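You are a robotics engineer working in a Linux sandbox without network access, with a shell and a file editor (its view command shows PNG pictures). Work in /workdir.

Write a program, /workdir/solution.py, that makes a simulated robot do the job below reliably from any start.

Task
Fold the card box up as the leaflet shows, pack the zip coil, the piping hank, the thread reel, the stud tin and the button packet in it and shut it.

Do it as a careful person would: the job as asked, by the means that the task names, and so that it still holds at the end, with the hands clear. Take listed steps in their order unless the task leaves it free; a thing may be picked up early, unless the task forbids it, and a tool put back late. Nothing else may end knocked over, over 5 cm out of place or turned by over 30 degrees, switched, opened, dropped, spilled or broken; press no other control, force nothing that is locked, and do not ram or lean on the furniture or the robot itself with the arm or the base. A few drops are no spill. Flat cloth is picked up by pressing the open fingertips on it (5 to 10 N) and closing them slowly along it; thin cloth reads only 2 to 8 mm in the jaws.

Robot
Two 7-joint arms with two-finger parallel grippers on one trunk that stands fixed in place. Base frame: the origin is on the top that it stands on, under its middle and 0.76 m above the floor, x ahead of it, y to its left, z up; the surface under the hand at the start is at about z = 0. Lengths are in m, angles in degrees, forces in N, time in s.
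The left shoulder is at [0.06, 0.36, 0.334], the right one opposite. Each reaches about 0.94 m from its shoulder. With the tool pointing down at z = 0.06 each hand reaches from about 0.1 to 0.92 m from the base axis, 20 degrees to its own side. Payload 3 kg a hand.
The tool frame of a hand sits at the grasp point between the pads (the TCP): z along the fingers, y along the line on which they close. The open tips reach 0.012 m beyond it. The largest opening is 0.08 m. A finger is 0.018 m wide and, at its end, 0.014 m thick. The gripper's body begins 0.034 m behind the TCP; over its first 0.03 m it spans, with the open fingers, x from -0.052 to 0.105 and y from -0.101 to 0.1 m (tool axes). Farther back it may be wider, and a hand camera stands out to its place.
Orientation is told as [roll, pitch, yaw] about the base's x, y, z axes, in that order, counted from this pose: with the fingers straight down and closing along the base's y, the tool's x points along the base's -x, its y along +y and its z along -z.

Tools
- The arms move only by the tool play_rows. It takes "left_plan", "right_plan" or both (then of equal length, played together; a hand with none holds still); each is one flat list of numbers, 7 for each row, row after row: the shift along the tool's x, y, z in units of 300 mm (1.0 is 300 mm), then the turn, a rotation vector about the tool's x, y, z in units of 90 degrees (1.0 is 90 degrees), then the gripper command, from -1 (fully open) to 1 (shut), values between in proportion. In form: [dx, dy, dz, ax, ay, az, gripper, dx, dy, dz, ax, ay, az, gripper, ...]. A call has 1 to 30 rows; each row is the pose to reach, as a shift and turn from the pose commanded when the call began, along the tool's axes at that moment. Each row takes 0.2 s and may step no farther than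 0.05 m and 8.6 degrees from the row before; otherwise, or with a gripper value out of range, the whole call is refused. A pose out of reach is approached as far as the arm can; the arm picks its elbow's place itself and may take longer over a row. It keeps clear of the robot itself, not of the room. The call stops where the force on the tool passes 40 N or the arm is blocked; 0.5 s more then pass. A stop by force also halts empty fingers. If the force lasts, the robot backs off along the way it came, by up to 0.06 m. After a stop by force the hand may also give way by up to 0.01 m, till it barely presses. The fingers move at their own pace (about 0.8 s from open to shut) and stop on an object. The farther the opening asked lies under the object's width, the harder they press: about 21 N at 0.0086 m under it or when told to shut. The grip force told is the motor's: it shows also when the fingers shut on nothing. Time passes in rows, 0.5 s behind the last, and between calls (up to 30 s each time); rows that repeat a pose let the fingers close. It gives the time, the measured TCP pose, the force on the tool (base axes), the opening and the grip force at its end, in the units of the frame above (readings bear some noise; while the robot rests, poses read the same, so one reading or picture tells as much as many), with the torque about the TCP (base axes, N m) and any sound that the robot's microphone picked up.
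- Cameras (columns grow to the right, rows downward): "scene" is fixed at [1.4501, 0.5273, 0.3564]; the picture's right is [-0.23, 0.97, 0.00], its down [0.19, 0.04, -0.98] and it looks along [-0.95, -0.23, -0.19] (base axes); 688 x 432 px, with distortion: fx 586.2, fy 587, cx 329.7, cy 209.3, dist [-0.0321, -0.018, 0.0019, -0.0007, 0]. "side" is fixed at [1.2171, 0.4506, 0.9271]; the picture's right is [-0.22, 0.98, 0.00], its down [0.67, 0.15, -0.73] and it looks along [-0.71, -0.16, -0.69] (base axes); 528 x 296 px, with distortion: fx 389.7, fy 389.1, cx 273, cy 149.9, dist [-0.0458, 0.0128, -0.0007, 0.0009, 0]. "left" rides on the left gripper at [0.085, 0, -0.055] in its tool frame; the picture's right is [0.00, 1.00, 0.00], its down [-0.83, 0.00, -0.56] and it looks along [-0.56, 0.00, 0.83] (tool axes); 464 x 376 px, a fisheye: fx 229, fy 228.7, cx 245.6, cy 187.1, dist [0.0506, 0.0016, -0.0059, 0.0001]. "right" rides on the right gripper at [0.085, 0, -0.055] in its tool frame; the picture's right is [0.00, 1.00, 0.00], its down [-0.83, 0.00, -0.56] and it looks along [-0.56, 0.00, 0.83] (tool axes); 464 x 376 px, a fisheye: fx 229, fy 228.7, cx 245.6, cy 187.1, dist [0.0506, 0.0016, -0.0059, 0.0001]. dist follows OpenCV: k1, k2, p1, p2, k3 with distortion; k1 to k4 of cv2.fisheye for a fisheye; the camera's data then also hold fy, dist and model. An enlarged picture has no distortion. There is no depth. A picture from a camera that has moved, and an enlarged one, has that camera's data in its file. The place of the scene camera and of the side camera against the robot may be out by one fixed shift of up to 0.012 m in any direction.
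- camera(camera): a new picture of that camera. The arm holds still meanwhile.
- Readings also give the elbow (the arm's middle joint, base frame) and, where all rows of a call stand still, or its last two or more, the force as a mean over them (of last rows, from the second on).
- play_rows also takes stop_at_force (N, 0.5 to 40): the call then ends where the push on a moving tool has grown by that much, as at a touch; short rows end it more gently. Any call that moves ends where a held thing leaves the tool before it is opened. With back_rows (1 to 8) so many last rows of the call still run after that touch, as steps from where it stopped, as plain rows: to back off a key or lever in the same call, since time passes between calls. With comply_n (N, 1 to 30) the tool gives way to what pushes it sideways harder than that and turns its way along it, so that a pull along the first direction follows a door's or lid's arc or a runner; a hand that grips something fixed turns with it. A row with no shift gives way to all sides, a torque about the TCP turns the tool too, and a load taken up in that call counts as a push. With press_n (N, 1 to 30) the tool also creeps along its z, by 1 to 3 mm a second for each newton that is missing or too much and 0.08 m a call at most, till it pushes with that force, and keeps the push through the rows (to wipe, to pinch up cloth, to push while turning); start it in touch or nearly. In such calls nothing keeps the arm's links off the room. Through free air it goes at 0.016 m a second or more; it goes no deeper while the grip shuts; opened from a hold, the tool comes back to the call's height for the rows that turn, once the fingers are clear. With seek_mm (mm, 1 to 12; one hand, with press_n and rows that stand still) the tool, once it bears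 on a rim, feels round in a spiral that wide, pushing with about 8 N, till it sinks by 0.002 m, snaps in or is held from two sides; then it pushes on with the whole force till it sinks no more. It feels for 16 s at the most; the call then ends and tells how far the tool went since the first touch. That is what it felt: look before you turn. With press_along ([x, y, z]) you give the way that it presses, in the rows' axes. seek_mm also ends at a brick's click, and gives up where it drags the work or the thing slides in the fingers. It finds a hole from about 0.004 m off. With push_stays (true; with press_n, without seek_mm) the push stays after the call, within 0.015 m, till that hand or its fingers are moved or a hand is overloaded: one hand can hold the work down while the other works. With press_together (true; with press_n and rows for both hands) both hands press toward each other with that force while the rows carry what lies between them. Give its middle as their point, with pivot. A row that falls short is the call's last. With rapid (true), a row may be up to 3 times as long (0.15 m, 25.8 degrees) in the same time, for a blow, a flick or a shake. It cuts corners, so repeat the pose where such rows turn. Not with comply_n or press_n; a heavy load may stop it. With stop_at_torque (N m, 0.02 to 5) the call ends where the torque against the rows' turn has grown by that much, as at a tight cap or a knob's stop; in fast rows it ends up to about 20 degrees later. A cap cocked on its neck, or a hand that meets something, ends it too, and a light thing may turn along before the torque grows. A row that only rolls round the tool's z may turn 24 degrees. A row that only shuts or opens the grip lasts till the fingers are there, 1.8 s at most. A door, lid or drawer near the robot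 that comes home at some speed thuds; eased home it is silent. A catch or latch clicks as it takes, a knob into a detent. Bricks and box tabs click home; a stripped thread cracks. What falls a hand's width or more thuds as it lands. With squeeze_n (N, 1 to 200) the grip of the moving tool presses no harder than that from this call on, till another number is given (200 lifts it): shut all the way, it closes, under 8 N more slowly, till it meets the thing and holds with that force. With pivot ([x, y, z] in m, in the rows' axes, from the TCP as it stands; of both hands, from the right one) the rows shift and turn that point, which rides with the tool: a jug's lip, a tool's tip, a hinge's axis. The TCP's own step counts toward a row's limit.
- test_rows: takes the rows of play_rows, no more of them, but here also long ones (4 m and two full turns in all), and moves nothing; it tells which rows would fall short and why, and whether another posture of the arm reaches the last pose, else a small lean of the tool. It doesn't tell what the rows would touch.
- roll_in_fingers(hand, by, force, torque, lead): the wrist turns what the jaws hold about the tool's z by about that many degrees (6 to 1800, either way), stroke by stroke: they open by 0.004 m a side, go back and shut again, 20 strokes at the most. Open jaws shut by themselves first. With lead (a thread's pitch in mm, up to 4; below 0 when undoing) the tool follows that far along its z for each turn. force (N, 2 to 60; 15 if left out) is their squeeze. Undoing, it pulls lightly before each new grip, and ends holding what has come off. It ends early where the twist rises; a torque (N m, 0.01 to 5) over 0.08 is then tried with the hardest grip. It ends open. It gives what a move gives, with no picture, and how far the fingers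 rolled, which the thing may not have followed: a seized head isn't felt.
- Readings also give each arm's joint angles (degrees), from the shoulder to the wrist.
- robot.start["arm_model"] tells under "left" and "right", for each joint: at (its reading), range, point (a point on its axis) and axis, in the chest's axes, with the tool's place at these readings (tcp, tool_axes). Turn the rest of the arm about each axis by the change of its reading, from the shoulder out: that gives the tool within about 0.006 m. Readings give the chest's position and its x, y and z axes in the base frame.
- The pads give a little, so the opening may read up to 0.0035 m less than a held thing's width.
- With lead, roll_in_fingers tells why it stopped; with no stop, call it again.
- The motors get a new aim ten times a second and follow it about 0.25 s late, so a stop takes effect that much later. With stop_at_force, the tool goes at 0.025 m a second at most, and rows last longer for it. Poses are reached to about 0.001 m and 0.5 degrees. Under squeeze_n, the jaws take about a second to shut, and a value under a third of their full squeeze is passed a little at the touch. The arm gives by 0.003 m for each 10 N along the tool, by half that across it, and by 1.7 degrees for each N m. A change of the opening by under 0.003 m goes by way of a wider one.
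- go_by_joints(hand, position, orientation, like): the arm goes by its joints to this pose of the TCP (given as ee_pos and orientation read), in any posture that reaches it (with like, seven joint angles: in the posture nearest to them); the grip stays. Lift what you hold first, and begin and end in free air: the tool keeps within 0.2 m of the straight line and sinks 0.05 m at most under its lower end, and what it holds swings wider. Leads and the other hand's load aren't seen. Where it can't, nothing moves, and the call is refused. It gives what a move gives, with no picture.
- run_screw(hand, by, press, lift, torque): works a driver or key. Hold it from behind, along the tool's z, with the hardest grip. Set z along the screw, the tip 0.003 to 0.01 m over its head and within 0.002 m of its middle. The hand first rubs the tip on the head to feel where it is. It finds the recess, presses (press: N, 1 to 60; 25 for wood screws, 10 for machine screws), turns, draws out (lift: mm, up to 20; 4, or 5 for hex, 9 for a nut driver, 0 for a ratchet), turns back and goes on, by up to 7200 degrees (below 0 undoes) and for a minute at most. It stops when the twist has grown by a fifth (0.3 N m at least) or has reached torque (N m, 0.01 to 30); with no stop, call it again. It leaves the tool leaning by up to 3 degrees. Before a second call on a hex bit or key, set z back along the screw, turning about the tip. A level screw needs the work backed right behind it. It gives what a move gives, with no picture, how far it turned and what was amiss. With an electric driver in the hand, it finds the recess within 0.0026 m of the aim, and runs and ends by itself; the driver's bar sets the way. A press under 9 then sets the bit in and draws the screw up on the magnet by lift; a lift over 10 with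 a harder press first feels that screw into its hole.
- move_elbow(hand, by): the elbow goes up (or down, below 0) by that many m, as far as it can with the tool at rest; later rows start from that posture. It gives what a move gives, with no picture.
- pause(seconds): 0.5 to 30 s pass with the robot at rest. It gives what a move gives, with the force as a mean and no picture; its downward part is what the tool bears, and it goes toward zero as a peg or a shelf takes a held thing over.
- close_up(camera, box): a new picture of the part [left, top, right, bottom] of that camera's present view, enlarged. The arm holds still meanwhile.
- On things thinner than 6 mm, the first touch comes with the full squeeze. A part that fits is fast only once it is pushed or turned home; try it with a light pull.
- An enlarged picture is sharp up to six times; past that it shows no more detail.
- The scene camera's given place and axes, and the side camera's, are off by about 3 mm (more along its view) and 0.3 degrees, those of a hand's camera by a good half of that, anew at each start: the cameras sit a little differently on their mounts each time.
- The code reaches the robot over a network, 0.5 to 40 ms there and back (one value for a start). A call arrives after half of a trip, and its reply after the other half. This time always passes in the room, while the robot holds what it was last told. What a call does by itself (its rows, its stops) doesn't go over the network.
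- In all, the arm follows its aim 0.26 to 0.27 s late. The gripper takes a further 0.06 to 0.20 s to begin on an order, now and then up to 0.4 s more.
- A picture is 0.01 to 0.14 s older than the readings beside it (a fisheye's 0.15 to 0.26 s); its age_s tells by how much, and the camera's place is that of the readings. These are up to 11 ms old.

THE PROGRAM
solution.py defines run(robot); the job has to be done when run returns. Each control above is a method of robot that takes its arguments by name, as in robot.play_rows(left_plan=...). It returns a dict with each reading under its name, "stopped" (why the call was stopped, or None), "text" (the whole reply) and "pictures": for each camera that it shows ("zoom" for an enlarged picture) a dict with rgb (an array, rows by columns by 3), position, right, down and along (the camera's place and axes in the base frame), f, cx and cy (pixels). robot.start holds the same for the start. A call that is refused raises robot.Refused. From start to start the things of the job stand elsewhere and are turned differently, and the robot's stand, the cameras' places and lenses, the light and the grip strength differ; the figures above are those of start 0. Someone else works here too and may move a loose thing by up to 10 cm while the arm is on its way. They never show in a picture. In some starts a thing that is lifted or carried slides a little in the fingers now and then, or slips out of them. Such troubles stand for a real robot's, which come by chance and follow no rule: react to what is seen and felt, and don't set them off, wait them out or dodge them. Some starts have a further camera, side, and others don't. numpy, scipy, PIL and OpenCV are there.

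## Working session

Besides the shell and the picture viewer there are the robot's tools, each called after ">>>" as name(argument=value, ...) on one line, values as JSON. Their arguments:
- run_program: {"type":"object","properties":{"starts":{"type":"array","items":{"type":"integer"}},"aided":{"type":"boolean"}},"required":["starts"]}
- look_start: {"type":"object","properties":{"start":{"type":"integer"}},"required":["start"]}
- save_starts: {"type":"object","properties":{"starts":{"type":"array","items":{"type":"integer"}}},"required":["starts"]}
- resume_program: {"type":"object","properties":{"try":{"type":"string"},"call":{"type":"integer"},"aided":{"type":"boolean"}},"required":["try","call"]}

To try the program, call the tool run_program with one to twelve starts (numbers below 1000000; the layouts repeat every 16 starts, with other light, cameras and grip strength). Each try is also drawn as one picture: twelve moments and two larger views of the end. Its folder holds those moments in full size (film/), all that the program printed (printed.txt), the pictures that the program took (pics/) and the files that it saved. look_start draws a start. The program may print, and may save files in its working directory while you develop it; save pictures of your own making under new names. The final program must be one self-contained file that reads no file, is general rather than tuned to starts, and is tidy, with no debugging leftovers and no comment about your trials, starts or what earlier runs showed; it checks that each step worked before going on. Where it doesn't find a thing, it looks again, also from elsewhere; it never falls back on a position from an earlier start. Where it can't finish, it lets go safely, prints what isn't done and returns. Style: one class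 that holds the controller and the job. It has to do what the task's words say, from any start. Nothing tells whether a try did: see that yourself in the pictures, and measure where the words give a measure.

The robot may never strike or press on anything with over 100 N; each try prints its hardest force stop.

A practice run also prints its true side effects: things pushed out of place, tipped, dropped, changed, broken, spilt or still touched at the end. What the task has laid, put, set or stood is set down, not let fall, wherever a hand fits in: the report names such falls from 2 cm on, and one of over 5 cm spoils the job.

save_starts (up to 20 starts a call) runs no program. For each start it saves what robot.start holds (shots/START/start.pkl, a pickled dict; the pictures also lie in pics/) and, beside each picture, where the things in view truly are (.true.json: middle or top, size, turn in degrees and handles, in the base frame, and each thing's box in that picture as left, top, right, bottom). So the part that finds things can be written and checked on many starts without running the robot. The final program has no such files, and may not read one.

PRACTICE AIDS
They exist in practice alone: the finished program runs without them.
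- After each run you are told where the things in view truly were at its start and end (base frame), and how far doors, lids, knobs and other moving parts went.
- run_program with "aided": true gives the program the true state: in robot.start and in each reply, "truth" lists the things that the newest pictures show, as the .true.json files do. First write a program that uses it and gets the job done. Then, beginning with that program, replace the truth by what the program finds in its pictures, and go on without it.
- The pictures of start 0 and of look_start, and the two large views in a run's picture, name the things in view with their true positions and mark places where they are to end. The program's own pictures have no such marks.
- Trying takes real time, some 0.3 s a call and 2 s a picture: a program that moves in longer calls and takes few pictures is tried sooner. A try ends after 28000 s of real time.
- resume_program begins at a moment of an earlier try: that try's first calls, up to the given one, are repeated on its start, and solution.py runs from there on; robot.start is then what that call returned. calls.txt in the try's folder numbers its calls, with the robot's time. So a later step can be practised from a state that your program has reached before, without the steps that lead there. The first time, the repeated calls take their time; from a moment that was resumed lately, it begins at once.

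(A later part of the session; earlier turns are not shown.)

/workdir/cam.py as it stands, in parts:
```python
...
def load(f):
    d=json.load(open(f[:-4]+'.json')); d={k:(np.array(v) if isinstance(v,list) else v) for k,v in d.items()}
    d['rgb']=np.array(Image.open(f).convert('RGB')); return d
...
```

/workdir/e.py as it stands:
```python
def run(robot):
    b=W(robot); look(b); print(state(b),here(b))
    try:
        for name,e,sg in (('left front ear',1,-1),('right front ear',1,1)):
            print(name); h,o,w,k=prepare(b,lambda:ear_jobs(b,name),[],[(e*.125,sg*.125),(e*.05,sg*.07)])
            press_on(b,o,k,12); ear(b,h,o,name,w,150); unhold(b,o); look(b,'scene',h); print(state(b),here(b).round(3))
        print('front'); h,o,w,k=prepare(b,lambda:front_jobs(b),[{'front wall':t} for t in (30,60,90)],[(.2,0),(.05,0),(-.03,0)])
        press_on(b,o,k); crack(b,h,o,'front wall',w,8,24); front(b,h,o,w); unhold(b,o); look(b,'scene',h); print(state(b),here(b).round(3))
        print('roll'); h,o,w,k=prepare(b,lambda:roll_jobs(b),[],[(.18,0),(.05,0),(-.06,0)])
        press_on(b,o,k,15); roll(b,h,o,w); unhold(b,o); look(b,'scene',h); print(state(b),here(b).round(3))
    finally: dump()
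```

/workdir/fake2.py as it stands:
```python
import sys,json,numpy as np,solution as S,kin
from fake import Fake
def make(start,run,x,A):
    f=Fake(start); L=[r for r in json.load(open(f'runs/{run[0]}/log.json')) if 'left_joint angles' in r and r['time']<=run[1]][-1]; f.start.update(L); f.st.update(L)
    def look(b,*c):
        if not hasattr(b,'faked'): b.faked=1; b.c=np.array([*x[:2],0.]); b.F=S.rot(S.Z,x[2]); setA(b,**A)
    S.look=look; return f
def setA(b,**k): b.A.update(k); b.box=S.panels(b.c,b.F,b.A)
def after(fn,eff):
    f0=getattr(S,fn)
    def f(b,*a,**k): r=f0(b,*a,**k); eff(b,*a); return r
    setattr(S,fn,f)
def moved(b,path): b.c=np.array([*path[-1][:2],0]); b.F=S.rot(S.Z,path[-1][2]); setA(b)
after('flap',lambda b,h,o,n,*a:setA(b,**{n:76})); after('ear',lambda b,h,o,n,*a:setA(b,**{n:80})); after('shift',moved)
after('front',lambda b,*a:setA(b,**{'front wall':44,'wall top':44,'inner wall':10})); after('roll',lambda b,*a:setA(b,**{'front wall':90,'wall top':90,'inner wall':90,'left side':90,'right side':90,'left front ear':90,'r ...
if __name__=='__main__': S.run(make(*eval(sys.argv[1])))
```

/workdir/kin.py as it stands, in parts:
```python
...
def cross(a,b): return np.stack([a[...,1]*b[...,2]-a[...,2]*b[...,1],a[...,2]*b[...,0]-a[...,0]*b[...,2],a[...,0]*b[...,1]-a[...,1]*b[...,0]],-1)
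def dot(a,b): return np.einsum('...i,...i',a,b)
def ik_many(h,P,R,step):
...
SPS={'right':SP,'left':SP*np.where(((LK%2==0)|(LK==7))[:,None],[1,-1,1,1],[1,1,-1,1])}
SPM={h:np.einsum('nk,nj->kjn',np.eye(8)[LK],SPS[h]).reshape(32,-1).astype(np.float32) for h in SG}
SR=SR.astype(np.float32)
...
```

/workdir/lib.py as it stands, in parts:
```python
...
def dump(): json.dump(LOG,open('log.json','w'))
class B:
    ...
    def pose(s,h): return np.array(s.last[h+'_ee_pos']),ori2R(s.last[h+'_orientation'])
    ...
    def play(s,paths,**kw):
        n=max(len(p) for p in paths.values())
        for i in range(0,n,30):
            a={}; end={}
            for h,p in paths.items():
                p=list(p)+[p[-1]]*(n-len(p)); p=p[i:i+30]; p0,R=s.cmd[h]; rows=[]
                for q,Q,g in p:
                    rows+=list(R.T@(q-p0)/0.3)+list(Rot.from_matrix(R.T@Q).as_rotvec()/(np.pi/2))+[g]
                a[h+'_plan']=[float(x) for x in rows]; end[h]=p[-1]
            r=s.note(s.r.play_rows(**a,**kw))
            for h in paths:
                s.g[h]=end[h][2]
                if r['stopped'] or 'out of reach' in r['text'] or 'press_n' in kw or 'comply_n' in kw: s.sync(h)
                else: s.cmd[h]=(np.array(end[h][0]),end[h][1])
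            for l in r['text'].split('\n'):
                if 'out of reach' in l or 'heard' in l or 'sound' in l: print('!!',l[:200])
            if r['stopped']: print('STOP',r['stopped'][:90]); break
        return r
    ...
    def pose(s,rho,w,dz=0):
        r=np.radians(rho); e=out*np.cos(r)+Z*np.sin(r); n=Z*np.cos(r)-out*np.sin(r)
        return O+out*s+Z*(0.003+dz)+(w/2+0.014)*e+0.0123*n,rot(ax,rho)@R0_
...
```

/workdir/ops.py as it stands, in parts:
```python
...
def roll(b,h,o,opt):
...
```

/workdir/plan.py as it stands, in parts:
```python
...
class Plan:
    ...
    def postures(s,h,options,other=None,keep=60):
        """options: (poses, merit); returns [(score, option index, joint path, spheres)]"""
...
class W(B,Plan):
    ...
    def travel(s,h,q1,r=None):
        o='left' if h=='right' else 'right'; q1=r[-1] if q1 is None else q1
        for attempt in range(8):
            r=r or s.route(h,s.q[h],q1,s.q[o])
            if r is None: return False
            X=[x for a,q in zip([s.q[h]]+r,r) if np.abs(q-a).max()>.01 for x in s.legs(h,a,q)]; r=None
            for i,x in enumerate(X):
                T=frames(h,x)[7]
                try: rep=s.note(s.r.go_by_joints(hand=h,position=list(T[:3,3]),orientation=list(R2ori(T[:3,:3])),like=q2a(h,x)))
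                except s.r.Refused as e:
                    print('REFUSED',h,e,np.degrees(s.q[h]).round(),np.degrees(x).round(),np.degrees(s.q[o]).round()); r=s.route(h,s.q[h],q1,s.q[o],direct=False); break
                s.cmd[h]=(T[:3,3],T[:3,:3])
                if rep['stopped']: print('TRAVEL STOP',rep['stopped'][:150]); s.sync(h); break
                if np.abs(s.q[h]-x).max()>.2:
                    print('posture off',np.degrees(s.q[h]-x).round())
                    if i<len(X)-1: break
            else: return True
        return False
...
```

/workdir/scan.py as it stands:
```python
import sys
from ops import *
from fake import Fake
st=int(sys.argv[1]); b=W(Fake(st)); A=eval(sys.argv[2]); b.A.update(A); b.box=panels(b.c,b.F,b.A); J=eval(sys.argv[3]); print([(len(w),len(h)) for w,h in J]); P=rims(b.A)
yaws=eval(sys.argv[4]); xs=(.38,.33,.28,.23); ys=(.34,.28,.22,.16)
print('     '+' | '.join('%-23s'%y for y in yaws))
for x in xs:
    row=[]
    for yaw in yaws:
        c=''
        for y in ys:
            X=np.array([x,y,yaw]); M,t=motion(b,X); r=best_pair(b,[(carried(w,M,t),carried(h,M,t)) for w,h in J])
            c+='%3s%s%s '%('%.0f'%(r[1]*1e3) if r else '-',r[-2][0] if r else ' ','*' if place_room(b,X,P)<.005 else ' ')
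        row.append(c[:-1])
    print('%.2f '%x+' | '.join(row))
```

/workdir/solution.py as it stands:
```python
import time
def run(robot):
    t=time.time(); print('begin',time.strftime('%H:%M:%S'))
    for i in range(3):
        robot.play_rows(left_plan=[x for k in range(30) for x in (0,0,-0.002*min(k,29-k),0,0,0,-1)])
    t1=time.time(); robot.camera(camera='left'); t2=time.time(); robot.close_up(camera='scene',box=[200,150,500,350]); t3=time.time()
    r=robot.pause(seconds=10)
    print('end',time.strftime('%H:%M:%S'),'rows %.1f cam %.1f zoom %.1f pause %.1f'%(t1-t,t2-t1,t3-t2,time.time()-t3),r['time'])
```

```bash
mkdir -p /workdir/old /workdir/src && cd /workdir && cp kin.py lib.py plan.py ops.py e.py fake.py fake2.py scan.py old/ && mv e_*.py an.py lg.py old/
cat > src/1_arm.py <<'E'
"""Folds a card mailer box as its leaflet shows, packs five sewing notions in it and shuts it.

The box has its own frame: origin under the middle of its floor, X from the lid towards the front wall, Y towards the
right side, Z up. Its place on the table is (x, y, yaw). Every fold is described in that frame as a list of options
for the hand that works and for the hand that holds the card down. The controller looks for a place at which both arms
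can carry out one pair of options, slides the box there, folds, and checks the result in its pictures.
"""
import itertools

import cv2
import numpy as np
from scipy import ndimage, sparse
from scipy.sparse.csgraph import dijkstra
from scipy.spatial.transform import Rotation

X, Y, Z = np.eye(3)
HANDS = ("left", "right")
OTHER = {"left": "right", "right": "left"}
DOWN = np.diag([-1.0, 1.0, -1.0])


# ---------------------------------------------------------------------------------------------------------- geometry

def turn(axis, degrees):
    x, y, z = axis
    k = np.array([[0, -z, y], [z, 0, -x], [-y, x, 0]]) / (x * x + y * y + z * z) ** 0.5
    a = np.radians(degrees)
    return np.eye(3) + np.sin(a) * k + (1 - np.cos(a)) * k @ k


def cross(a, b):
    return a[..., [1, 2, 0]] * b[..., [2, 0, 1]] - a[..., [2, 0, 1]] * b[..., [1, 2, 0]]


def dot(a, b):
    return np.einsum("...i,...i", a, b)


def norm(a):
    return np.sqrt(dot(a, a))


def unit(a):
    return a / norm(a)[..., None]


def block_distance(points, block):
    """Signed distance of points from a block (rotation, shift, low corner, high corner)."""
    rotation, shift, low, high = block
    x, y, z = np.abs(rotation.T @ (points - shift).reshape(-1, 3).T - (low + high)[:, None] / 2) - (high - low)[:, None] / 2
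    outside = np.sqrt(np.maximum(x, 0) ** 2 + np.maximum(y, 0) ** 2 + np.maximum(z, 0) ** 2)
    return (outside + np.minimum(np.maximum(np.maximum(x, y), z), 0)).reshape(points.shape[:-1])


def sphere_gap(a, a_radii, b, b_radii):
    """Least distance between two sets of spheres, less what the robot itself keeps between its parts."""
    square = (a * a).sum(-1)[..., :, None] + (b * b).sum(-1)[..., None, :] - 2 * a @ np.swapaxes(b, -1, -2)
    return (np.sqrt(np.maximum(square, 0)) - a_radii[:, None] - b_radii).min((-1, -2)) - 0.022


def place_frame(place):
    return turn(Z, place[2]), np.array([place[0], place[1], 0.0])


def place_span(a, b):
    """How far apart two places are, a turn counted by the way that the walls make."""
    d = np.abs(np.asarray(a) - b)
    return np.hypot(d[..., 0], d[..., 1]) + 0.002 * d[..., 2]


def place_line(a, b, step):
    return a + (b - a) * np.linspace(0, 1, int(place_span(a, b) / step) + 2)[:, None]


# -------------------------------------------------------------------------------------------------------------- arms

LINK_A = (0, 0, 0, 0.0825, -0.0825, 0, 0.088)
LINK_D = (0.333, 0, 0.316, 0, 0.384, 0, 0)
LINK_TWIST = np.radians([0, -90, 90, 90, -90, 90, 90])
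TOOL = np.array([[-1, 0, 0, 0], [0, -1, 0, 0], [0, 0, 1, 0.207], [0, 0, 0, 1]])
FOOT = {"left": np.array([0.06, 0.36, 0.001]), "right": np.array([0.06, -0.36, 0.001])}
SIGNS = {"left": np.array([-1, 1, -1, -1, -1, -1, -1]), "right": np.array([1, 1, 1, -1, 1, -1, 1])}
OFFSETS = np.array([0, 0, 0, 0, 0, 180, 0])
LIMITS = {hand: np.radians([[-164, -99, -164, -174, -164, 1, low], [164, 99, 164, -6, 164, 213, low + 328]])
          for hand, low in (("left", -119), ("right", -209))}
PARKED = {"left": np.radians([(35, -25, 0, -135, 0, 110, 30), (75, -20, 0, -125, 0, 105, 60), (0, -15, 0, -105, 0, 90, 0)]),
          "right": np.radians([(30, -25, 0, -115, 0, 90, 0), (45, -20, 0, -95, 0, 75, 0), (0, -30, 0, -115, 0, 85, 0)])}

# Spheres that cover the right arm (link, x, y, z, radius); link 7 is the hand. The left arm is its mirror image.
SPHERES = np.array(
    [(0, 0, -.08, 0, .055), (0, 0, -.03, 0, .06), (0, 0, 0, -.12, .06), (0, 0, 0, -.17, .06),
     (1, 0, 0, .03, .055), (1, 0, 0, .08, .055), (1, 0, -.06, .03, .055), (1, 0, -.12, 0, .055), (1, 0, -.17, 0, .055),
     (2, 0, 0, -.06, .05), (2, 0, 0, -.1, .06), (2, .08, .06, 0, .052), (2, .08, .02, 0, .052),
     (3, 0, 0, .02, .052), (3, 0, 0, .06, .052), (3, -.08, .095, 0, .055), (3, -.08, .06, 0, .052),
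     (4, 0, .03, 0, .05), (4, 0, .082, 0, .05), (4, 0, 0, -.22, .052), (4, 0, .052, -.18, .04), (4, 0, .08, -.14, .032),
     (4, 0, .087, -.1, .032), (4, 0, .093, -.055, .034),
     (5, 0, 0, .009, .05), (5, .088, .035, 0, .045), (5, .088, 0, 0, .045), (5, .088, -.03, 0, .045),
     (7, 0, 0, -.127, .045), (7, .085, 0, -.06, .024), (7, .055, 0, -.085, .022), (7, -.034, 0, -.055, .021)]
    + [(7, 0, y, z, .028) for y in (-.078, -.04, 0, .04, .078) for z in (-.055, -.08)])
LINK = SPHERES[:, 0].astype(int)
RADII = SPHERES[:, 4].astype(np.float32)
SHOULDER, ARM, WRIST, PALM = LINK <= 1, LINK >= 2, LINK >= 4, LINK == 7
MIRROR = np.where(((LINK % 2 == 0) | PALM)[:, None], [1, -1, 1], [1, 1, -1])
SPHERE_MAP = {hand: np.einsum("nk,nj->kjn", np.eye(8)[LINK], np.c_[SPHERES[:, 1:4] * mirror, np.ones(len(LINK))])
              .reshape(32, -1).astype(np.float32) for hand, mirror in (("left", MIRROR), ("right", 1))}


def joint_frames(hand, joints):
    """The frames of the seven links and of the tool, for any stack of postures."""
    joints = np.asarray(joints)
    links = np.zeros(joints.shape + (4, 4))
    c, s, ca, sa = np.cos(joints), np.sin(joints), np.cos(LINK_TWIST), np.sin(LINK_TWIST)
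    links[..., 0, 0], links[..., 0, 1], links[..., 0, 3], links[..., 3, 3] = c, -s, LINK_A, 1
    links[..., 1, 0], links[..., 1, 1], links[..., 1, 2], links[..., 1, 3] = s * ca, c * ca, -sa, -sa * LINK_D
    links[..., 2, 0], links[..., 2, 1], links[..., 2, 2], links[..., 2, 3] = s * sa, c * sa, ca, ca * LINK_D
    links[..., 0, :3, 3] += FOOT[hand]
    frames = list(itertools.accumulate(np.moveaxis(links, -3, 0), np.matmul))
    return np.stack(frames + [frames[-1] @ TOOL], -3)


def arm_spheres(hand, joints):
    rows = np.swapaxes(joint_frames(hand, joints)[..., :3, :], -2, -3).astype(np.float32)
    return np.swapaxes((rows.reshape(-1, 32) @ SPHERE_MAP[hand]).reshape(*rows.shape[:-2], -1), -1, -2)


def tip_spheres(points, rotations, width):
    """Spheres of 0.014 m radius round the fingers."""
    local = np.array([(0, side * (width / 2 + out), z) for side in (1, -1) for out, z in ((0.006, 0.0), (0.013, -0.02))])
    return points[..., None, :] + local @ np.swapaxes(rotations, -1, -2)


def solve_arm(hand, points, rotations, step):
    """Postures that reach the poses, for angles of the last joint `step` degrees apart, with the index of their pose."""
    low, high = LIMITS[hand]
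    grid = np.arange(low[6] + 0.1, high[6], np.radians(step))
    index, q7 = np.repeat(np.arange(len(points)), len(grid)), np.tile(grid, len(points))
    x7, y7, z7 = -rotations[index, :, 0], -rotations[index, :, 1], rotations[index, :, 2]
    c7, s7 = np.cos(q7)[:, None], np.sin(q7)[:, None]
    x6, y6, z6 = c7 * x7 - s7 * y7, -z7, s7 * x7 + c7 * y7
    to_shoulder = FOOT[hand] + 0.333 * Z - (points[index] - 0.207 * z7 - 0.088 * x6)
    reach, upper, lower = norm(to_shoulder), np.hypot(0.316, 0.0825), np.hypot(0.384, 0.0825)
    found = []
    with np.errstate(invalid="ignore"):
        q4 = (np.arccos((upper ** 2 + lower ** 2 - reach ** 2) / (2 * upper * lower))
              + np.arctan2(0.316, 0.0825) + np.arctan2(0.384, 0.0825) - 2 * np.pi)
        lean = np.arctan2(0.0825, 0.384) + np.arccos((reach ** 2 + lower ** 2 - upper ** 2) / (2 * reach * lower))
        along, across = dot(to_shoulder, x6), dot(to_shoulder, y6)
        spread = np.arccos(-reach * np.cos(lean) / np.hypot(along, across))
        c4, s4 = np.cos(q4)[:, None], np.sin(q4)[:, None]
        for wrist in (1, -1):
            q6 = (np.arctan2(along, across) + wrist * spread + 0.5) % (2 * np.pi) - 0.5
            c6, s6 = np.cos(q6)[:, None], np.sin(q6)[:, None]
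            z5, x5 = s6 * x6 + c6 * y6, c6 * x6 - s6 * y6
            x4 = unit(to_shoulder - dot(to_shoulder, z5)[:, None] * z5)
            q5 = np.arctan2(-dot(x5, cross(x4, z5)), dot(x5, x4))
            x3, z3 = c4 * x4 - s4 * z5, s4 * x4 + c4 * z5
            for shoulder in (1, -1):
                q1 = np.arctan2(shoulder * z3[:, 1], shoulder * z3[:, 0])
                z2 = np.stack([-np.sin(q1), np.cos(q1), 0 * q1], 1)
                q3 = np.arctan2(dot(x3, z2), dot(x3, cross(z2, z3)))
                found.append(np.stack([q1, shoulder * np.arccos(z3[:, 2]), q3, q4, q5, q6, q7], 1))
    joints = np.vstack(found)
    good = ((joints > low) & (joints < high)).all(1) & (np.abs(joints[:, [0, 2, 4]]) < [2.0, 1.35, 2.2]).all(1)
    return joints[good], np.tile(index, 4)[good]


def follow(hand, joints, points, rotations):
    """Where rows take the postures on their way to the poses, and by how much they miss."""
    for _ in range(4):
        frames = joint_frames(hand, joints)
        axes, tool = frames[:, :7, :3, 2], frames[:, 7]
        jacobian = np.concatenate([cross(axes, tool[:, None, :3, 3] - frames[:, :7, :3, 3]), axes], 2)
        error = np.c_[points - tool[:, :3, 3], cross(np.swapaxes(tool[:, :3, :3], 1, 2), np.swapaxes(rotations, 1, 2)).sum(1) / 2]
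        square = np.swapaxes(jacobian, 1, 2) @ jacobian + 1e-4 * np.eye(6)
        joints = joints + (jacobian @ np.linalg.solve(square, error[..., None]))[..., 0]
    return joints, np.abs(error).max(1)


# -------------------------------------------------------------------------------------------------------------- hand

TIP = 0.0123
PAD = 0.0145
BODY = np.array(
    [(side * x, y, z) for y in np.linspace(-0.1, 0.1, 21) for side in (1, -1)
     for x, z in ((.006, -.0345), (.019, -.0345), (.023, -.046), (.026, -.06), (.027, -.08), (.028, -.105))]
    + [(0, y, z) for y in (-0.101, 0.101) for z in (-.046, -.06, -.08, -.1)]
    + [(x, y, z) for y in (-0.016, 0, 0.016) for x, z in ((-.052, -.045), (-.04, -.045), (-.052, -.06), (-.052, -.081), (.075, -.063),
                                                          (.096, -.049), (.11, -.069), (.06, -.077), (.04, -.087))])


def finger_points(width, step=0.0115):
    """Points on the two fingers at an opening, in the tool's frame."""
    points = []
    for z in np.arange(TIP, -0.0346, -step):
        outer = PAD + np.clip((-0.0055 - z) * 0.55, 0, 0.0105)
        inner, half = (0.0, 0.009) if z > -0.0056 else (outer - 0.011, 0.01)
        points += [(x, y, z) for x in (-half, half) for y in np.linspace(inner, outer, 4)] + [(0, outer, z)]
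    points = np.array(points) + Y * width / 2
    return np.vstack([points, points * [1, -1, 1]])


SHUT_FINGERS = finger_points(0, 0.0015)


def lowest_point(points):
    """The middle of the lowest of the points."""
    bottom = points[:, 2].min()
    return np.r_[points[points[:, 2] < bottom + 0.001, :2].mean(0), bottom]


def pointing_down(closing):
    return np.stack([cross(closing, -Z), closing, -Z], 1)


def leanings(yaws, pitches):
    return [(turn(Z, yaw) @ DOWN @ turn(Y, pitch), abs(pitch)) for yaw in yaws for pitch in pitches]


def above(point, height=0.115):
    return np.r_[point[:2], max(height, point[2] + 0.03)]


E
cat > src/2_card.py <<'E'
# -------------------------------------------------------------------------------------------------------------- card

def rectangle(x0, x1, y0, y1):
    return [(x0, y0), (x1, y0), (x1, y1), (x0, y1)]


def blank():
    """The panels of the flat blank, in mm: parent, a point of the crease, the way out from it, outline."""
    panels = {"floor": (None, (0, 0), (1, 0), rectangle(-86.5, 86.5, -101.5, 101.5)),
              "front wall": ("floor", (86.5, 0), (1, 0), rectangle(86.5, 139.5, -103, 103)),
              "wall top": ("front wall", (139.5, 0), (1, 0), rectangle(139.5, 146.5, -99, 99)),
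              "inner wall": ("wall top", (146.5, 0), (1, 0), rectangle(146.5, 197.5, -98, 98)),
              "back wall": ("floor", (-86.5, 0), (-1, 0), rectangle(-139.5, -86.5, -103, 103)),
              "lid": ("back wall", (-139.5, 0), (-1, 0), rectangle(-304, -139.5, -96, 96)),
              "tuck": ("lid", (-304, 0), (-1, 0), [(-304, -93), (-304, 93), (-353, 82), (-353, -82)])}
    for side, s in (("left", -1), ("right", 1)):
        panels[f"{side} side"] = ("floor", (0, 101.5 * s), (0, s), rectangle(-83.5, 83.5, 101.5 * s, 154.5 * s))
        panels[f"{side} wing"] = ("lid", (-238, 96 * s), (0, s),
                                  [(-146, 96 * s), (-299, 96 * s), (-281, 143.5 * s), (-195, 143.5 * s)])
        for end, e in (("front", 1), ("back", -1)):
            outline = [(83.5, 104.5), (143, 104.5), (143, 143), (124, 153), (83.5, 153)]
            panels[f"{side} {end} ear"] = (f"{side} side", (83.5 * e, 128.7 * s), (e, 0), [(x * e, y * s) for x, y in outline])
    return {name: (parent, np.r_[point, 1.5] / 1000, np.r_[way, 0.0], np.array(outline) / 1000)
            for name, (parent, point, way, outline) in panels.items()}


PANELS = blank()
CARD = 0.003
WALL = 0.053
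BOUNDS = {name: (np.r_[outline.min(0), 0], np.r_[outline.max(0), CARD]) for name, (*_, outline) in PANELS.items()}
# A wall that is raised by the edge of a panel farther out: the second crease and that panel.
CHAINS = {"front wall": ("wall top", "inner wall"), "back wall": ("lid", "lid")}
SLOT_X, SLOT_SPAN = 0.0808, 0.074


def panel_frames(angles):
    """Rotation and shift of every panel in the box's frame."""
    frames = {}
    for name, (parent, point, way, _) in PANELS.items():
        if parent is None:
            frames[name] = np.eye(3), np.zeros(3)
        else:
            fold, (rotation, shift) = turn((way[1], -way[0], 0), angles.get(name, 0)), frames[parent]
            frames[name] = rotation @ fold, shift + rotation @ (point - fold @ point)
    return frames


def raised_blocks(angles):
    return {name: (rotation, shift, *BOUNDS[name]) for name, (rotation, shift) in panel_frames(angles).items()
            if rotation[2, 2] < 0.995}


def crease(name, angles):
    """A point of a panel's crease, the crease's axis, and the way out and the normal that the panel has unfolded."""
    parent, point, way, _ = PANELS[name]
    rotation, shift = panel_frames(angles)[parent]
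    return shift + rotation @ point, rotation @ cross(way, Z), rotation @ way, rotation @ Z


def reach_of(name):
    """How far the edge by which a panel is raised lies from its crease."""
    _, point, way, _ = PANELS[name]
    return ((PANELS[CHAINS.get(name, (name,))[-1]][3] - point[:2]) @ way[:2]).max()


def card_rim(angles):
    """Points along the edges of all panels."""
    points = []
    for name, (rotation, shift) in panel_frames(angles).items():
        outline = np.c_[PANELS[name][3], np.full(len(PANELS[name][3]), CARD / 2)]
        for a, b in zip(outline, np.roll(outline, -1, 0)):
            points.append(shift + np.linspace(a, b, int(norm(b - a) / 0.035) + 1, endpoint=False) @ rotation.T)
    return np.vstack(points)


def hand_room(points, rotation, width, blocks, touched=()):
    """Clearance of the hand from the table and from raised panels; the fingers may meet those in `touched`."""
    cloud = np.vstack([BODY, finger_points(width)]) @ rotation.T
    body = np.arange(len(cloud)) < len(BODY)
    room = points[..., 2] + cloud[body, 2].min() - 0.004
    for name, (frame, shift, low, high) in blocks.items():
        top = shift[2] + np.maximum(frame[2] * low, frame[2] * high).sum()
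        near = (cloud[:, 2] + points[..., 2].min() < top + 0.012) & (body | (name not in touched))
        if near.any():
            room = np.minimum(room, block_distance(points[..., None, :] + cloud[near], (frame, shift, low, high)).min(-1))
    return room


def first_touch(cloud, way, name, angles):
    """How far the points go along a way till they meet a panel (NaN if they pass it)."""
    (rotation, shift), (low, high) = panel_frames(angles)[name], BOUNDS[name]
    local, way = (cloud - shift) @ rotation, way @ rotation
    way = np.where(np.abs(way) < 1e-9, 1e-9, way)
    a, b = (low - local) / way, (high - local) / way
    enter, leave = np.minimum(a, b).max(1), np.maximum(a, b).min(1)
    return enter[enter <= leave].min() if (enter <= leave).any() else np.nan


# ------------------------------------------------------------------------------------------------ how folds are made

def option(poses, merit, **details):
    """One way for a hand to do a step: it comes down on the first of the poses and passes through the others."""
    return dict(poses=[(above(poses[0][0]), poses[0][1])] + poses, merit=merit, **details)


def bundle(options, width=0.0):
    return dict(options=options, width=width, merit=np.array([o["merit"] for o in options]),
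                points=np.array([[p for p, _ in o["poses"]] for o in options]),
                rotations=np.array([[r for _, r in o["poses"]] for o in options]))


def hold_options(spots, states, yaws=range(0, 360, 45)):
    """Shut fingers pressing the card on the table at one of the spots (x, y, merit), clear of the card in all states."""
    blocks = [raised_blocks(state) for state in states]
    options = []
    for rotation, lean in leanings(yaws, (-35, -20, 0, 20, 35)):
        points = np.array([(x, y, CARD) for x, y, _ in spots]) - lowest_point(SHUT_FINGERS @ rotation.T)
        rooms = np.min([hand_room(points, rotation, 0, b) for b in blocks], 0)
        options += [option([(point, rotation)], spot[2] + min(room, 0.01) - 0.0002 * lean)
                    for point, room, spot in zip(points, rooms, spots) if room > 0.004]
    return bundle(options)


def flap_state(angles, name, angle):
    if name in CHAINS:
        return {**angles, CHAINS[name][1]: 0, name: min(angle, 90), CHAINS[name][0]: max(angle - 90, 0)}
    return {**angles, name: angle}


def edge_height(name, angle):
    a = np.radians(angle)
    return CARD / 2 + reach_of(name) * np.sin(a) - CARD / 2 * np.cos(a)


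def flap_point(angles, name, rotation, along, angle):
    """Where the shut hand is when it has pushed a flap up by its edge, and then over, to that angle."""
    point, axis, out, _ = crease(name, angles)
    cloud = SHUT_FINGERS @ rotation.T
    lead = lowest_point(cloud)
    lead += out * ((cloud[cloud[:, 2] < lead[2] + 0.001] - lead) @ out).min()
    foot, length, a = (point + axis * along) * [1, 1, 0], reach_of(name), np.radians(angle)
    state, panel = flap_state(angles, name, angle), CHAINS.get(name, (name,))[-1]
    if name in CHAINS and angle > 90:
        radial, normal = Z * np.sin(a) + out * np.cos(a), out * np.sin(a) - Z * np.cos(a)
        return foot + Z * (WALL + CARD / 2) + radial * (length - WALL - 0.014) + normal * 0.002 - lead
    bite = min(edge_height(name, angles[name]) - 0.0005, 0.012 if name in CHAINS else 0.009)
    height = min(edge_height(name, min(angle, 90)) - bite, length - 0.0125)
    pressed = CARD / 2 + (length - 0.011) * np.sin(a)
    if angle > 90:
        height = min(height, pressed)
    if angle <= 120:
        start = foot + out * (length + 0.05) + Z * height - lead
        return start - out * first_touch(start + cloud - Z * 0.0005, -out, panel, state)
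    start = foot + out * (length - 0.011) * np.cos(a) * min(1, height / pressed) + Z * 0.1 - lead
    return start - Z * first_touch(start + cloud, -Z, panel, state)


def flap_job(angles, name, goal, alongs, spots):
    """Raising a flat flap: one pair of bundles for each point of its edge, the holder in line with it."""
    point, axis, out, _ = crease(name, angles)
    keys = [angles[name], 45, 90] + ([(90 + goal) / 2] if name in CHAINS else []) + [goal]
    states = [flap_state(angles, name, key) for key in keys]
    blocks = [raised_blocks(state) for state in states]
    touched = [other for other in PANELS if name in (other, PANELS[other][0])] + list(CHAINS.get(name, ())) + ["tuck"]
    rotations = [(turn(out, lean) @ pointing_down(flip * axis), -0.0002 * abs(lean))
                 for flip in (1, -1) for lean in (-15, -8, 0, 8, 15)]
    if name not in CHAINS:
        rotations += [(turn(out, lean) @ pointing_down(flip * out), -0.0002 * abs(lean) - 0.008)
                      for flip in (1, -1) for lean in (-40, -30, -15, 0, 15, 30, 40)]
    pairs = []
    for along in alongs:
        options = []
        for rotation, merit in rotations:
            points = [flap_point(angles, name, rotation, along, key) for key in keys]
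            points[0] = points[0] + out * 0.006
            if np.isfinite(points).all():
                room = min(hand_room(p, rotation, 0, b, touched) for p, b in zip(points, blocks))
                if room > (-0.006 if name == "back wall" else 0.002):
                    options.append(option([(p, rotation) for p in points], merit + min(room, 0.01), along=along))
        held = [(*(point + axis * (along + aside) - out * back)[:2], merit) for back, aside, merit in spots]
        pairs.append((bundle(options), hold_options(held, states)))
    return dict(pairs=pairs, states=states + [flap_state(angles, name, angle) for angle in (20, 70)])


def ear_state(angles, name, angle):
    """The push that folds an ear also rights the side that carries it."""
    side = PANELS[name][0]
    return {**angles, name: angle, side: angles[side] + max(90 - angles[side], 0) * np.interp(angle, [0, 15, 60, 120], [0, 1, 1, 0])}


def ear_point(angles, name, rotation, height, angle):
    state = ear_state(angles, name, angle)
    point, _, out, normal = crease(name, state)
    a = np.radians(angle)
    push = unit((normal * np.cos(a) - out * np.sin(a)) * [1, 1, 0])
    cloud = SHUT_FINGERS @ rotation.T
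    start = (point + 0.04 * (out * np.cos(a) + normal * np.sin(a)) - push * 0.05) * [1, 1, 0] + Z * height - lowest_point(cloud)
    return start + push * first_touch(start + cloud, push, name, state)


def ear_job(angles, name, goal):
    keys = [angles[name], max(45, angles[name] + 10), 100, goal]
    states = [ear_state(angles, name, key) for key in keys]
    blocks = [raised_blocks(state) for state in states]
    point, _, out, normal = crease(name, angles)
    behind = unit((out * np.sin(np.radians(keys[0])) - normal * np.cos(np.radians(keys[0]))) * [1, 1, 0])
    options = []
    for rotation, lean in leanings(range(0, 360, 45), (-30, -15, 0, 15, 30)):
        height = 0.024 + 0.0002 * lean
        points = [ear_point(angles, name, rotation, height, key) for key in keys]
        points[0] = points[0] + behind * 0.014
        if np.isfinite(points).all():
            room = min(hand_room(p, rotation, 0, b, (name,)) for p, b in zip(points, blocks))
            if room > 0.002:
                options.append(option([(p, rotation) for p in points], min(room, 0.01) - 0.0003 * lean, height=height))
    flat = [x for x, panel in ((-0.17, "lid"), (-0.115, "back wall"), (-0.05, "floor"), (0, "floor"), (0.05, "floor"),
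                               (0.115, "front wall"), (0.17, "inner wall")) if panel not in blocks[0]]
    spots = [(x, y, -0.03 * norm(point[:2] - (x, y))) for x in flat for y in (-0.07, 0, 0.07)
             if 0.12 < norm(point[:2] - (x, y)) < 0.27]
    return dict(pairs=[(bundle(options), hold_options(spots, states[::3], range(0, 360, 60)))], states=states)


def roll_path(along):
    """Points and openings with which the jaws take the inner wall over the ears and down, the outer jaw behind."""
    arc = [(0.0865 + r * np.cos(a), 0.0015 + r * np.sin(a), 0.05)
           for r, a in zip([0.085] + [0.07] * 6, np.radians([20, 30, 45, 60, 75, 90, 105]))]
    down = [(0.05, 0.062, 0.05), (0.036, 0.054, 0.045), (0.034, 0.042, 0.042), (0.036, 0.028, 0.039), (0.04, 0.016, 0.035)]
    return [(np.array([x + PAD + width / 2, along, z + TIP]), width) for x, z, width in arc + down]


def roll_job(angles):
    options = [option([(roll_path(along)[i][0], pointing_down(flip * X)) for i in (0, 5, 8, -1)], -abs(along) * 0.1, along=along)
               for flip in (1, -1) for along in (-0.02, 0, 0.02)]
    state = flap_state(angles, "front wall", 180)
    spots = [(x, y, 0.05 * x - 0.1 * abs(y)) for x in (-0.17, -0.115, -0.065) for y in (-0.06, 0, 0.06)]
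    return dict(pairs=[(bundle(options, 0.05), hold_options(spots, [state]))], states=[state])


def grip_options(angles):
    """Grips by which the box can be slid: across the two slots while it is flat, then on a wall."""
    grips = []
    if max(angles["left side"], angles["right side"]) < 55:
        for rotation, lean in leanings((0, 180), (-42, -33, 33, 42)):
            point = np.array([SLOT_X, 0, CARD]) - lowest_point(finger_points(0.079, 0.003) @ rotation.T)
            grips.append(dict(pose=(point, rotation), merit=0, panel="floor", width=0.079))
    walls = [name for name in ("left side", "right side") if angles[name] >= 55] + ["front wall"] * (angles["inner wall"] > 80)
    for name in walls:
        point, axis, out, normal = crease(name, angles)
        a = np.radians(angles[name])
        middle = point + 0.032 * (out * np.cos(a) + normal * np.sin(a)) + Z * 0.01 - out * 0.0035 * (name == "front wall")
        for along, flip, lean in itertools.product((-0.04, 0, 0.04), (1, -1), (-30, -15, 0, 15, 30)):
            grips.append(dict(pose=(middle + axis * along, turn(out, lean) @ pointing_down(flip * out)),
                              merit=-0.0002 * abs(lean), panel=name, width=0.04))
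    blocks = raised_blocks(angles)
    return [g for g in grips if hand_room(*g["pose"], g["width"], blocks, (g["panel"], "wall top", "inner wall")) > 0.002]


E
```

```text
(no output)
```

```bash
cd /workdir && cat > src/4_motion.py <<'E'
# -------------------------------------------------------------------------------------------------------- controller

LATTICE = np.stack(np.meshgrid(np.arange(0.12, 0.47, 0.015), np.arange(0.07, 0.51, 0.015), np.arange(-186, 181, 6),
                               indexing="ij"), -1)


class BoxPacker:
    """The controller and the job. A step that can't be done raises RuntimeError."""

    def __init__(self, robot):
        self.robot = robot
        self.readings = dict(robot.start)
        self.aim = {hand: self.pose(hand) for hand in HANDS}
        self.opening = {hand: min(self.readings[f"{hand}_grip_width"], 0.08) for hand in HANDS}
        self.random = np.random.default_rng(0)
        self.place = None
        self.angles = dict.fromkeys(PANELS, 0.0)
        self.leaflet = self.leaflet_foot = self.tray = self.table_edge = None

    # ------------------------------------------------------------------------------------------ readings and moves

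    def call(self, control, **arguments):
        reply = getattr(self.robot, control)(**arguments)
        self.readings.update(reply)
        return reply

    def pose(self, hand):
        rotation = Rotation.from_euler("xyz", self.readings[f"{hand}_orientation"], degrees=True).as_matrix() @ DOWN
        return np.array(self.readings[f"{hand}_ee_pos"]), rotation

    def joints(self, hand):
        return np.radians(SIGNS[hand] * self.readings[f"{hand}_joint angles"] + OFFSETS)

    def force(self, hand):
        return np.array(self.readings[f"{hand}_force"])

    def on_table(self, point, rotation=np.eye(3)):
        """A pose given in the box's frame, in the base frame."""
        frame, origin = place_frame(self.place)
        return origin + frame @ point, frame @ rotation

    def play(self, hand, rows, **options):
        """Plays rows (point, rotation, opening) and tells whether the hand got to the end of them."""
        for first in range(0, len(rows), 30):
            part, (origin, axes) = rows[first:first + 30], self.aim[hand]
            plan = [np.r_[axes.T @ (p - origin) / 0.3, Rotation.from_matrix(axes.T @ r).as_rotvec() / (np.pi / 2), 1 - w / 0.04]
                    for p, r, w in part]
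            reply = self.call("play_rows", **{f"{hand}_plan": np.concatenate(plan).tolist()}, **options)
            self.aim[hand], self.opening[hand] = part[-1][:2], part[-1][2]
            if reply["stopped"] or "out of reach" in reply["text"]:
                self.aim[hand] = self.pose(hand)
                return False
        return True

    def move(self, hand, *stops, step=0.04, **options):
        """Goes straight from stop to stop; each is a point or a dict of `point`, `rotation`, `opening`, `step`."""
        (point, rotation), opening, rows = self.aim[hand], self.opening[hand], []
        for stop in stops:
            stop = stop if isinstance(stop, dict) else dict(point=stop)
            goal, facing, opening = stop.get("point", point), stop.get("rotation", rotation), stop.get("opening", opening)
            spin = Rotation.from_matrix(rotation.T @ facing).as_rotvec()
            count = max(1, int(np.ceil(max(norm(goal - point) / stop.get("step", step), np.degrees(norm(spin)) / 8))))
            rows += [(point + (goal - point) * k, rotation @ Rotation.from_rotvec(spin * k).as_matrix(), opening)
                     for k in np.arange(1, count + 1) / count]
            point, rotation = goal, facing
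        return self.play(hand, rows, **options)

    def grip(self, hand, opening, rows=4, **options):
        return self.play(hand, [(*self.aim[hand], opening)] * rows, **options)

    def push(self, hand, way, newtons, step):
        """Creeps along a way until the hand pushes with that force; tells whether it does."""
        for _ in range(6):
            missing = newtons + self.force(hand) @ way
            if missing < 1.5 + 0.04 * newtons:
                return True
            self.move(hand, self.aim[hand][0] + way * np.clip(missing / 3000, 0.001, 0.0035), step=step)
        return False

    def rise(self, hand):
        point = self.pose(hand)[0]
        self.move(hand, dict(point=point + Z * 0.003, step=0.004), above(point))

    # -------------------------------------------------------------------------------------------------- clearances

    def room_for_spheres(self, centres, radii):
        """Clearance of spheres on a forearm or hand from the leaflet, the tray, the robot's pole and its feet."""
        x, y, z = np.moveaxis(centres, -1, 0)
        room = np.minimum(block_distance(centres, self.leaflet) - 0.01, block_distance(centres, self.tray))
        room = np.minimum(room, np.hypot(x + 0.11 * z, y) - np.where(z < 0.16, 0.075, 0.04))
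        to_foot = np.sqrt((x - FOOT["left"][0]) ** 2 + (np.abs(y) - FOOT["left"][1]) ** 2 + np.maximum(z - 0.12, 0) ** 2)
        return (np.minimum(np.minimum(room, to_foot - 0.107), x + 0.3) - radii).min(-1)

    def room_for_arm(self, hand, spheres, blocks):
        """Clearance of an arm from the room, both shoulders and the tall parts of the box."""
        links = ARM & ~PALM
        room = np.minimum(self.room_for_spheres(spheres[..., ARM, :], RADII[ARM]), (spheres[..., links, 2] - RADII[links]).min(-1) - 0.07)
        room = np.minimum(room, sphere_gap(spheres[..., WRIST, :], RADII[WRIST], spheres[..., SHOULDER, :], RADII[SHOULDER]) + 0.006)
        shoulder = FOOT[OTHER[hand]] + np.outer((0.17, 0.25, 0.333), Z)
        room = np.minimum(room, sphere_gap(spheres[..., ARM, :], RADII[ARM], shoulder, np.full(3, 0.06)))
        for block in blocks:
            room = np.minimum(room, (block_distance(spheres[..., links, :], block) - RADII[links]).min(-1))
        return room

    @staticmethod
    def card_blocks(place, states, least_height=0.0):
        frame, origin = place_frame(place)
        return [(frame @ r, origin + frame @ s, low, high) for state in states for r, s, low, high in raised_blocks(state).values()
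                if s[2] + np.maximum(r[2] * low, r[2] * high).sum() > least_height]

    def room_for_box(self, places, rim):
        """Clearance of the card's rim at the places. What lies flat passes under the robot's foot and pole."""
        yaw = np.radians(places[..., 2:])
        c, s = np.cos(yaw), np.sin(yaw)
        x, y = places[..., :1] + c * rim[:, 0] - s * rim[:, 1], places[..., 1:2] + s * rim[:, 0] + c * rim[:, 1]
        ground = np.stack([x, y, 0 * x], -1)
        room = np.minimum(block_distance(ground, self.leaflet_foot), block_distance(ground + np.outer(rim[:, 2], Z), self.tray))
        up = rim[:, 2] > 0.008
        behind, aside = FOOT["left"][0] - x[..., up], y[..., up] - FOOT["left"][1]
        to_foot = np.hypot(behind - np.clip(behind, 0, 0.1), aside) - 0.078 - 0.3 * np.clip(behind, 0, 0.06)
        room[..., up] = np.minimum(room[..., up], np.minimum(to_foot, np.hypot(x[..., up], y[..., up]) - 0.055))
        borne = self.table_edge - 0.035 - np.maximum(places[..., 1], places[..., 1] - 0.09 * s[..., 0])
        return np.minimum(np.minimum(room, x + 0.23).min(-1), borne)

    # ---------------------------------------------------------------------------------------------------- postures

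    def postures(self, hand, options, place, blocks, step=9.0, most=60, avoid=None):
        """Postures that carry a hand through options of a bundle: arrays of clearance, merit, option and joint path."""
        if not options["options"]:
            return None
        frame, origin = place_frame(place)
        points, rotations = origin + options["points"] @ frame.T, frame @ options["rotations"]
        palm = points[..., None, :] + SPHERES[PALM, 1:4] @ np.swapaxes(rotations, -1, -2)
        room = np.minimum(self.room_for_spheres(palm, RADII[PALM]),
                          self.room_for_spheres(tip_spheres(points, rotations, options["width"]), 0.012)).min(1)
        if avoid is not None:
            pressed = points[:, -1, 1] < self.table_edge - 0.015
            apart = sphere_gap(palm[:, -1, None, None], RADII[PALM], avoid[..., WRIST, :], RADII[WRIST]).min(2).max(1)
            room = np.where(pressed, np.minimum(room, apart), -1)
        wrist = norm(points - 0.207 * rotations[..., 2] - FOOT[hand] - 0.333 * Z).min(1)
        rank = np.minimum(room, 0.018) + options["merit"] + 0.3 * np.minimum(wrist - 0.3, 0)
        chosen = [i for i in np.argsort(-rank) if room[i] > -0.003 and wrist[i] > 0.19][:most]
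        if not chosen:
            return None
        joints, index = solve_arm(hand, points[chosen, 0], rotations[chosen, 0], step)
        index, (low, high) = np.array(chosen)[index], LIMITS[hand]
        clear, path = np.minimum(room[index], 0.018), np.zeros((len(index), 0, 7))
        for k in range(points.shape[1]):
            if not len(index):
                return None
            if k:
                joints, miss = follow(hand, joints, points[index, k], rotations[index, k])
                clear = np.where(miss > 0.003, -1, clear)
            slack = np.minimum(joints - low, high - joints)
            slack[:, 3] = np.minimum(2 * slack[:, 3], -0.6 - joints[:, 3])
            clear = np.minimum(clear, np.minimum(0.15 * (slack.min(1) - 0.06), self.room_for_arm(hand, arm_spheres(hand, joints), blocks)))
            path, good = np.concatenate([path, joints[:, None]], 1), clear > -0.003
            joints, index, clear, path = joints[good], index[good], clear[good], path[good]
        if not len(index):
            return None
        start = path[:, 0]
        merit = (options["merit"][index] - 0.004 * start[:, 2] ** 2 - 0.002 * np.abs(start[:, 4]) - 0.008 * (np.abs(start[:, 1]) < 0.1)
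                 - 0.001 * np.abs(start - self.joints(hand)).sum(1) + self.random.normal(0, 0.0005, len(index)))
        return clear, merit, index, path

    def plan_hand(self, hand, work, hold, place, states):
        """The best postures for `hand` to do the work while the other one holds, or keeps away if `hold` is None."""
        other, blocks = OTHER[hand], self.card_blocks(place, states, 0.075)
        found = self.postures(hand, work, place, blocks)
        if found is None:
            return None
        clear, merit, index, path = found
        best = []
        for i in np.argsort(-clear - merit):
            if len(best) < 10 and all(np.abs(path[i, 0] - path[j, 0]).max() > 0.45 for j in best):
                best.append(i)
        spheres = arm_spheres(hand, path[best])
        if hold is None:
            idle = np.vstack([self.joints(other), PARKED[other]])
            room = np.minimum(self.room_in_passing(other, idle, self.card_blocks(place, states)) + 0.01, 0.018)
            partner = room, np.r_[0.006, 0, 0, 0], None, idle[:, None]
        else:
            partner = self.postures(other, hold, place, blocks, 14.0, 36, spheres)
            if partner is None:
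                return None
        partner_spheres, plan = arm_spheres(other, partner[3][:, -1])[:, ARM], None
        for i, poses in zip(best, spheres):
            both, alive = np.minimum(partner[0], clear[i]), np.arange(len(partner[0]))
            for pose in poses[::-1]:
                alive = alive[both[alive] + merit[i] + partner[1][alive] > (plan["score"] if plan else -0.1)]
                if len(alive):
                    both[alive] = np.minimum(both[alive], sphere_gap(partner_spheres[alive], RADII[ARM], pose, RADII))
            score = both[alive] + merit[i] + partner[1][alive] + 5 * np.minimum(both[alive], 0)
            if len(alive) and (plan is None or score.max() > plan["score"]):
                j = alive[score.argmax()]
                plan = dict(score=score.max(), clear=both[j], hand=hand, work=work["options"][index[i]],
                            hold=hold and hold["options"][partner[2][j]], postures={hand: path[i, 0], other: partner[3][j, 0]})
        return plan

    def plan_job(self, job, place):
        plans = [self.plan_hand(hand, work, hold, place, job["states"])
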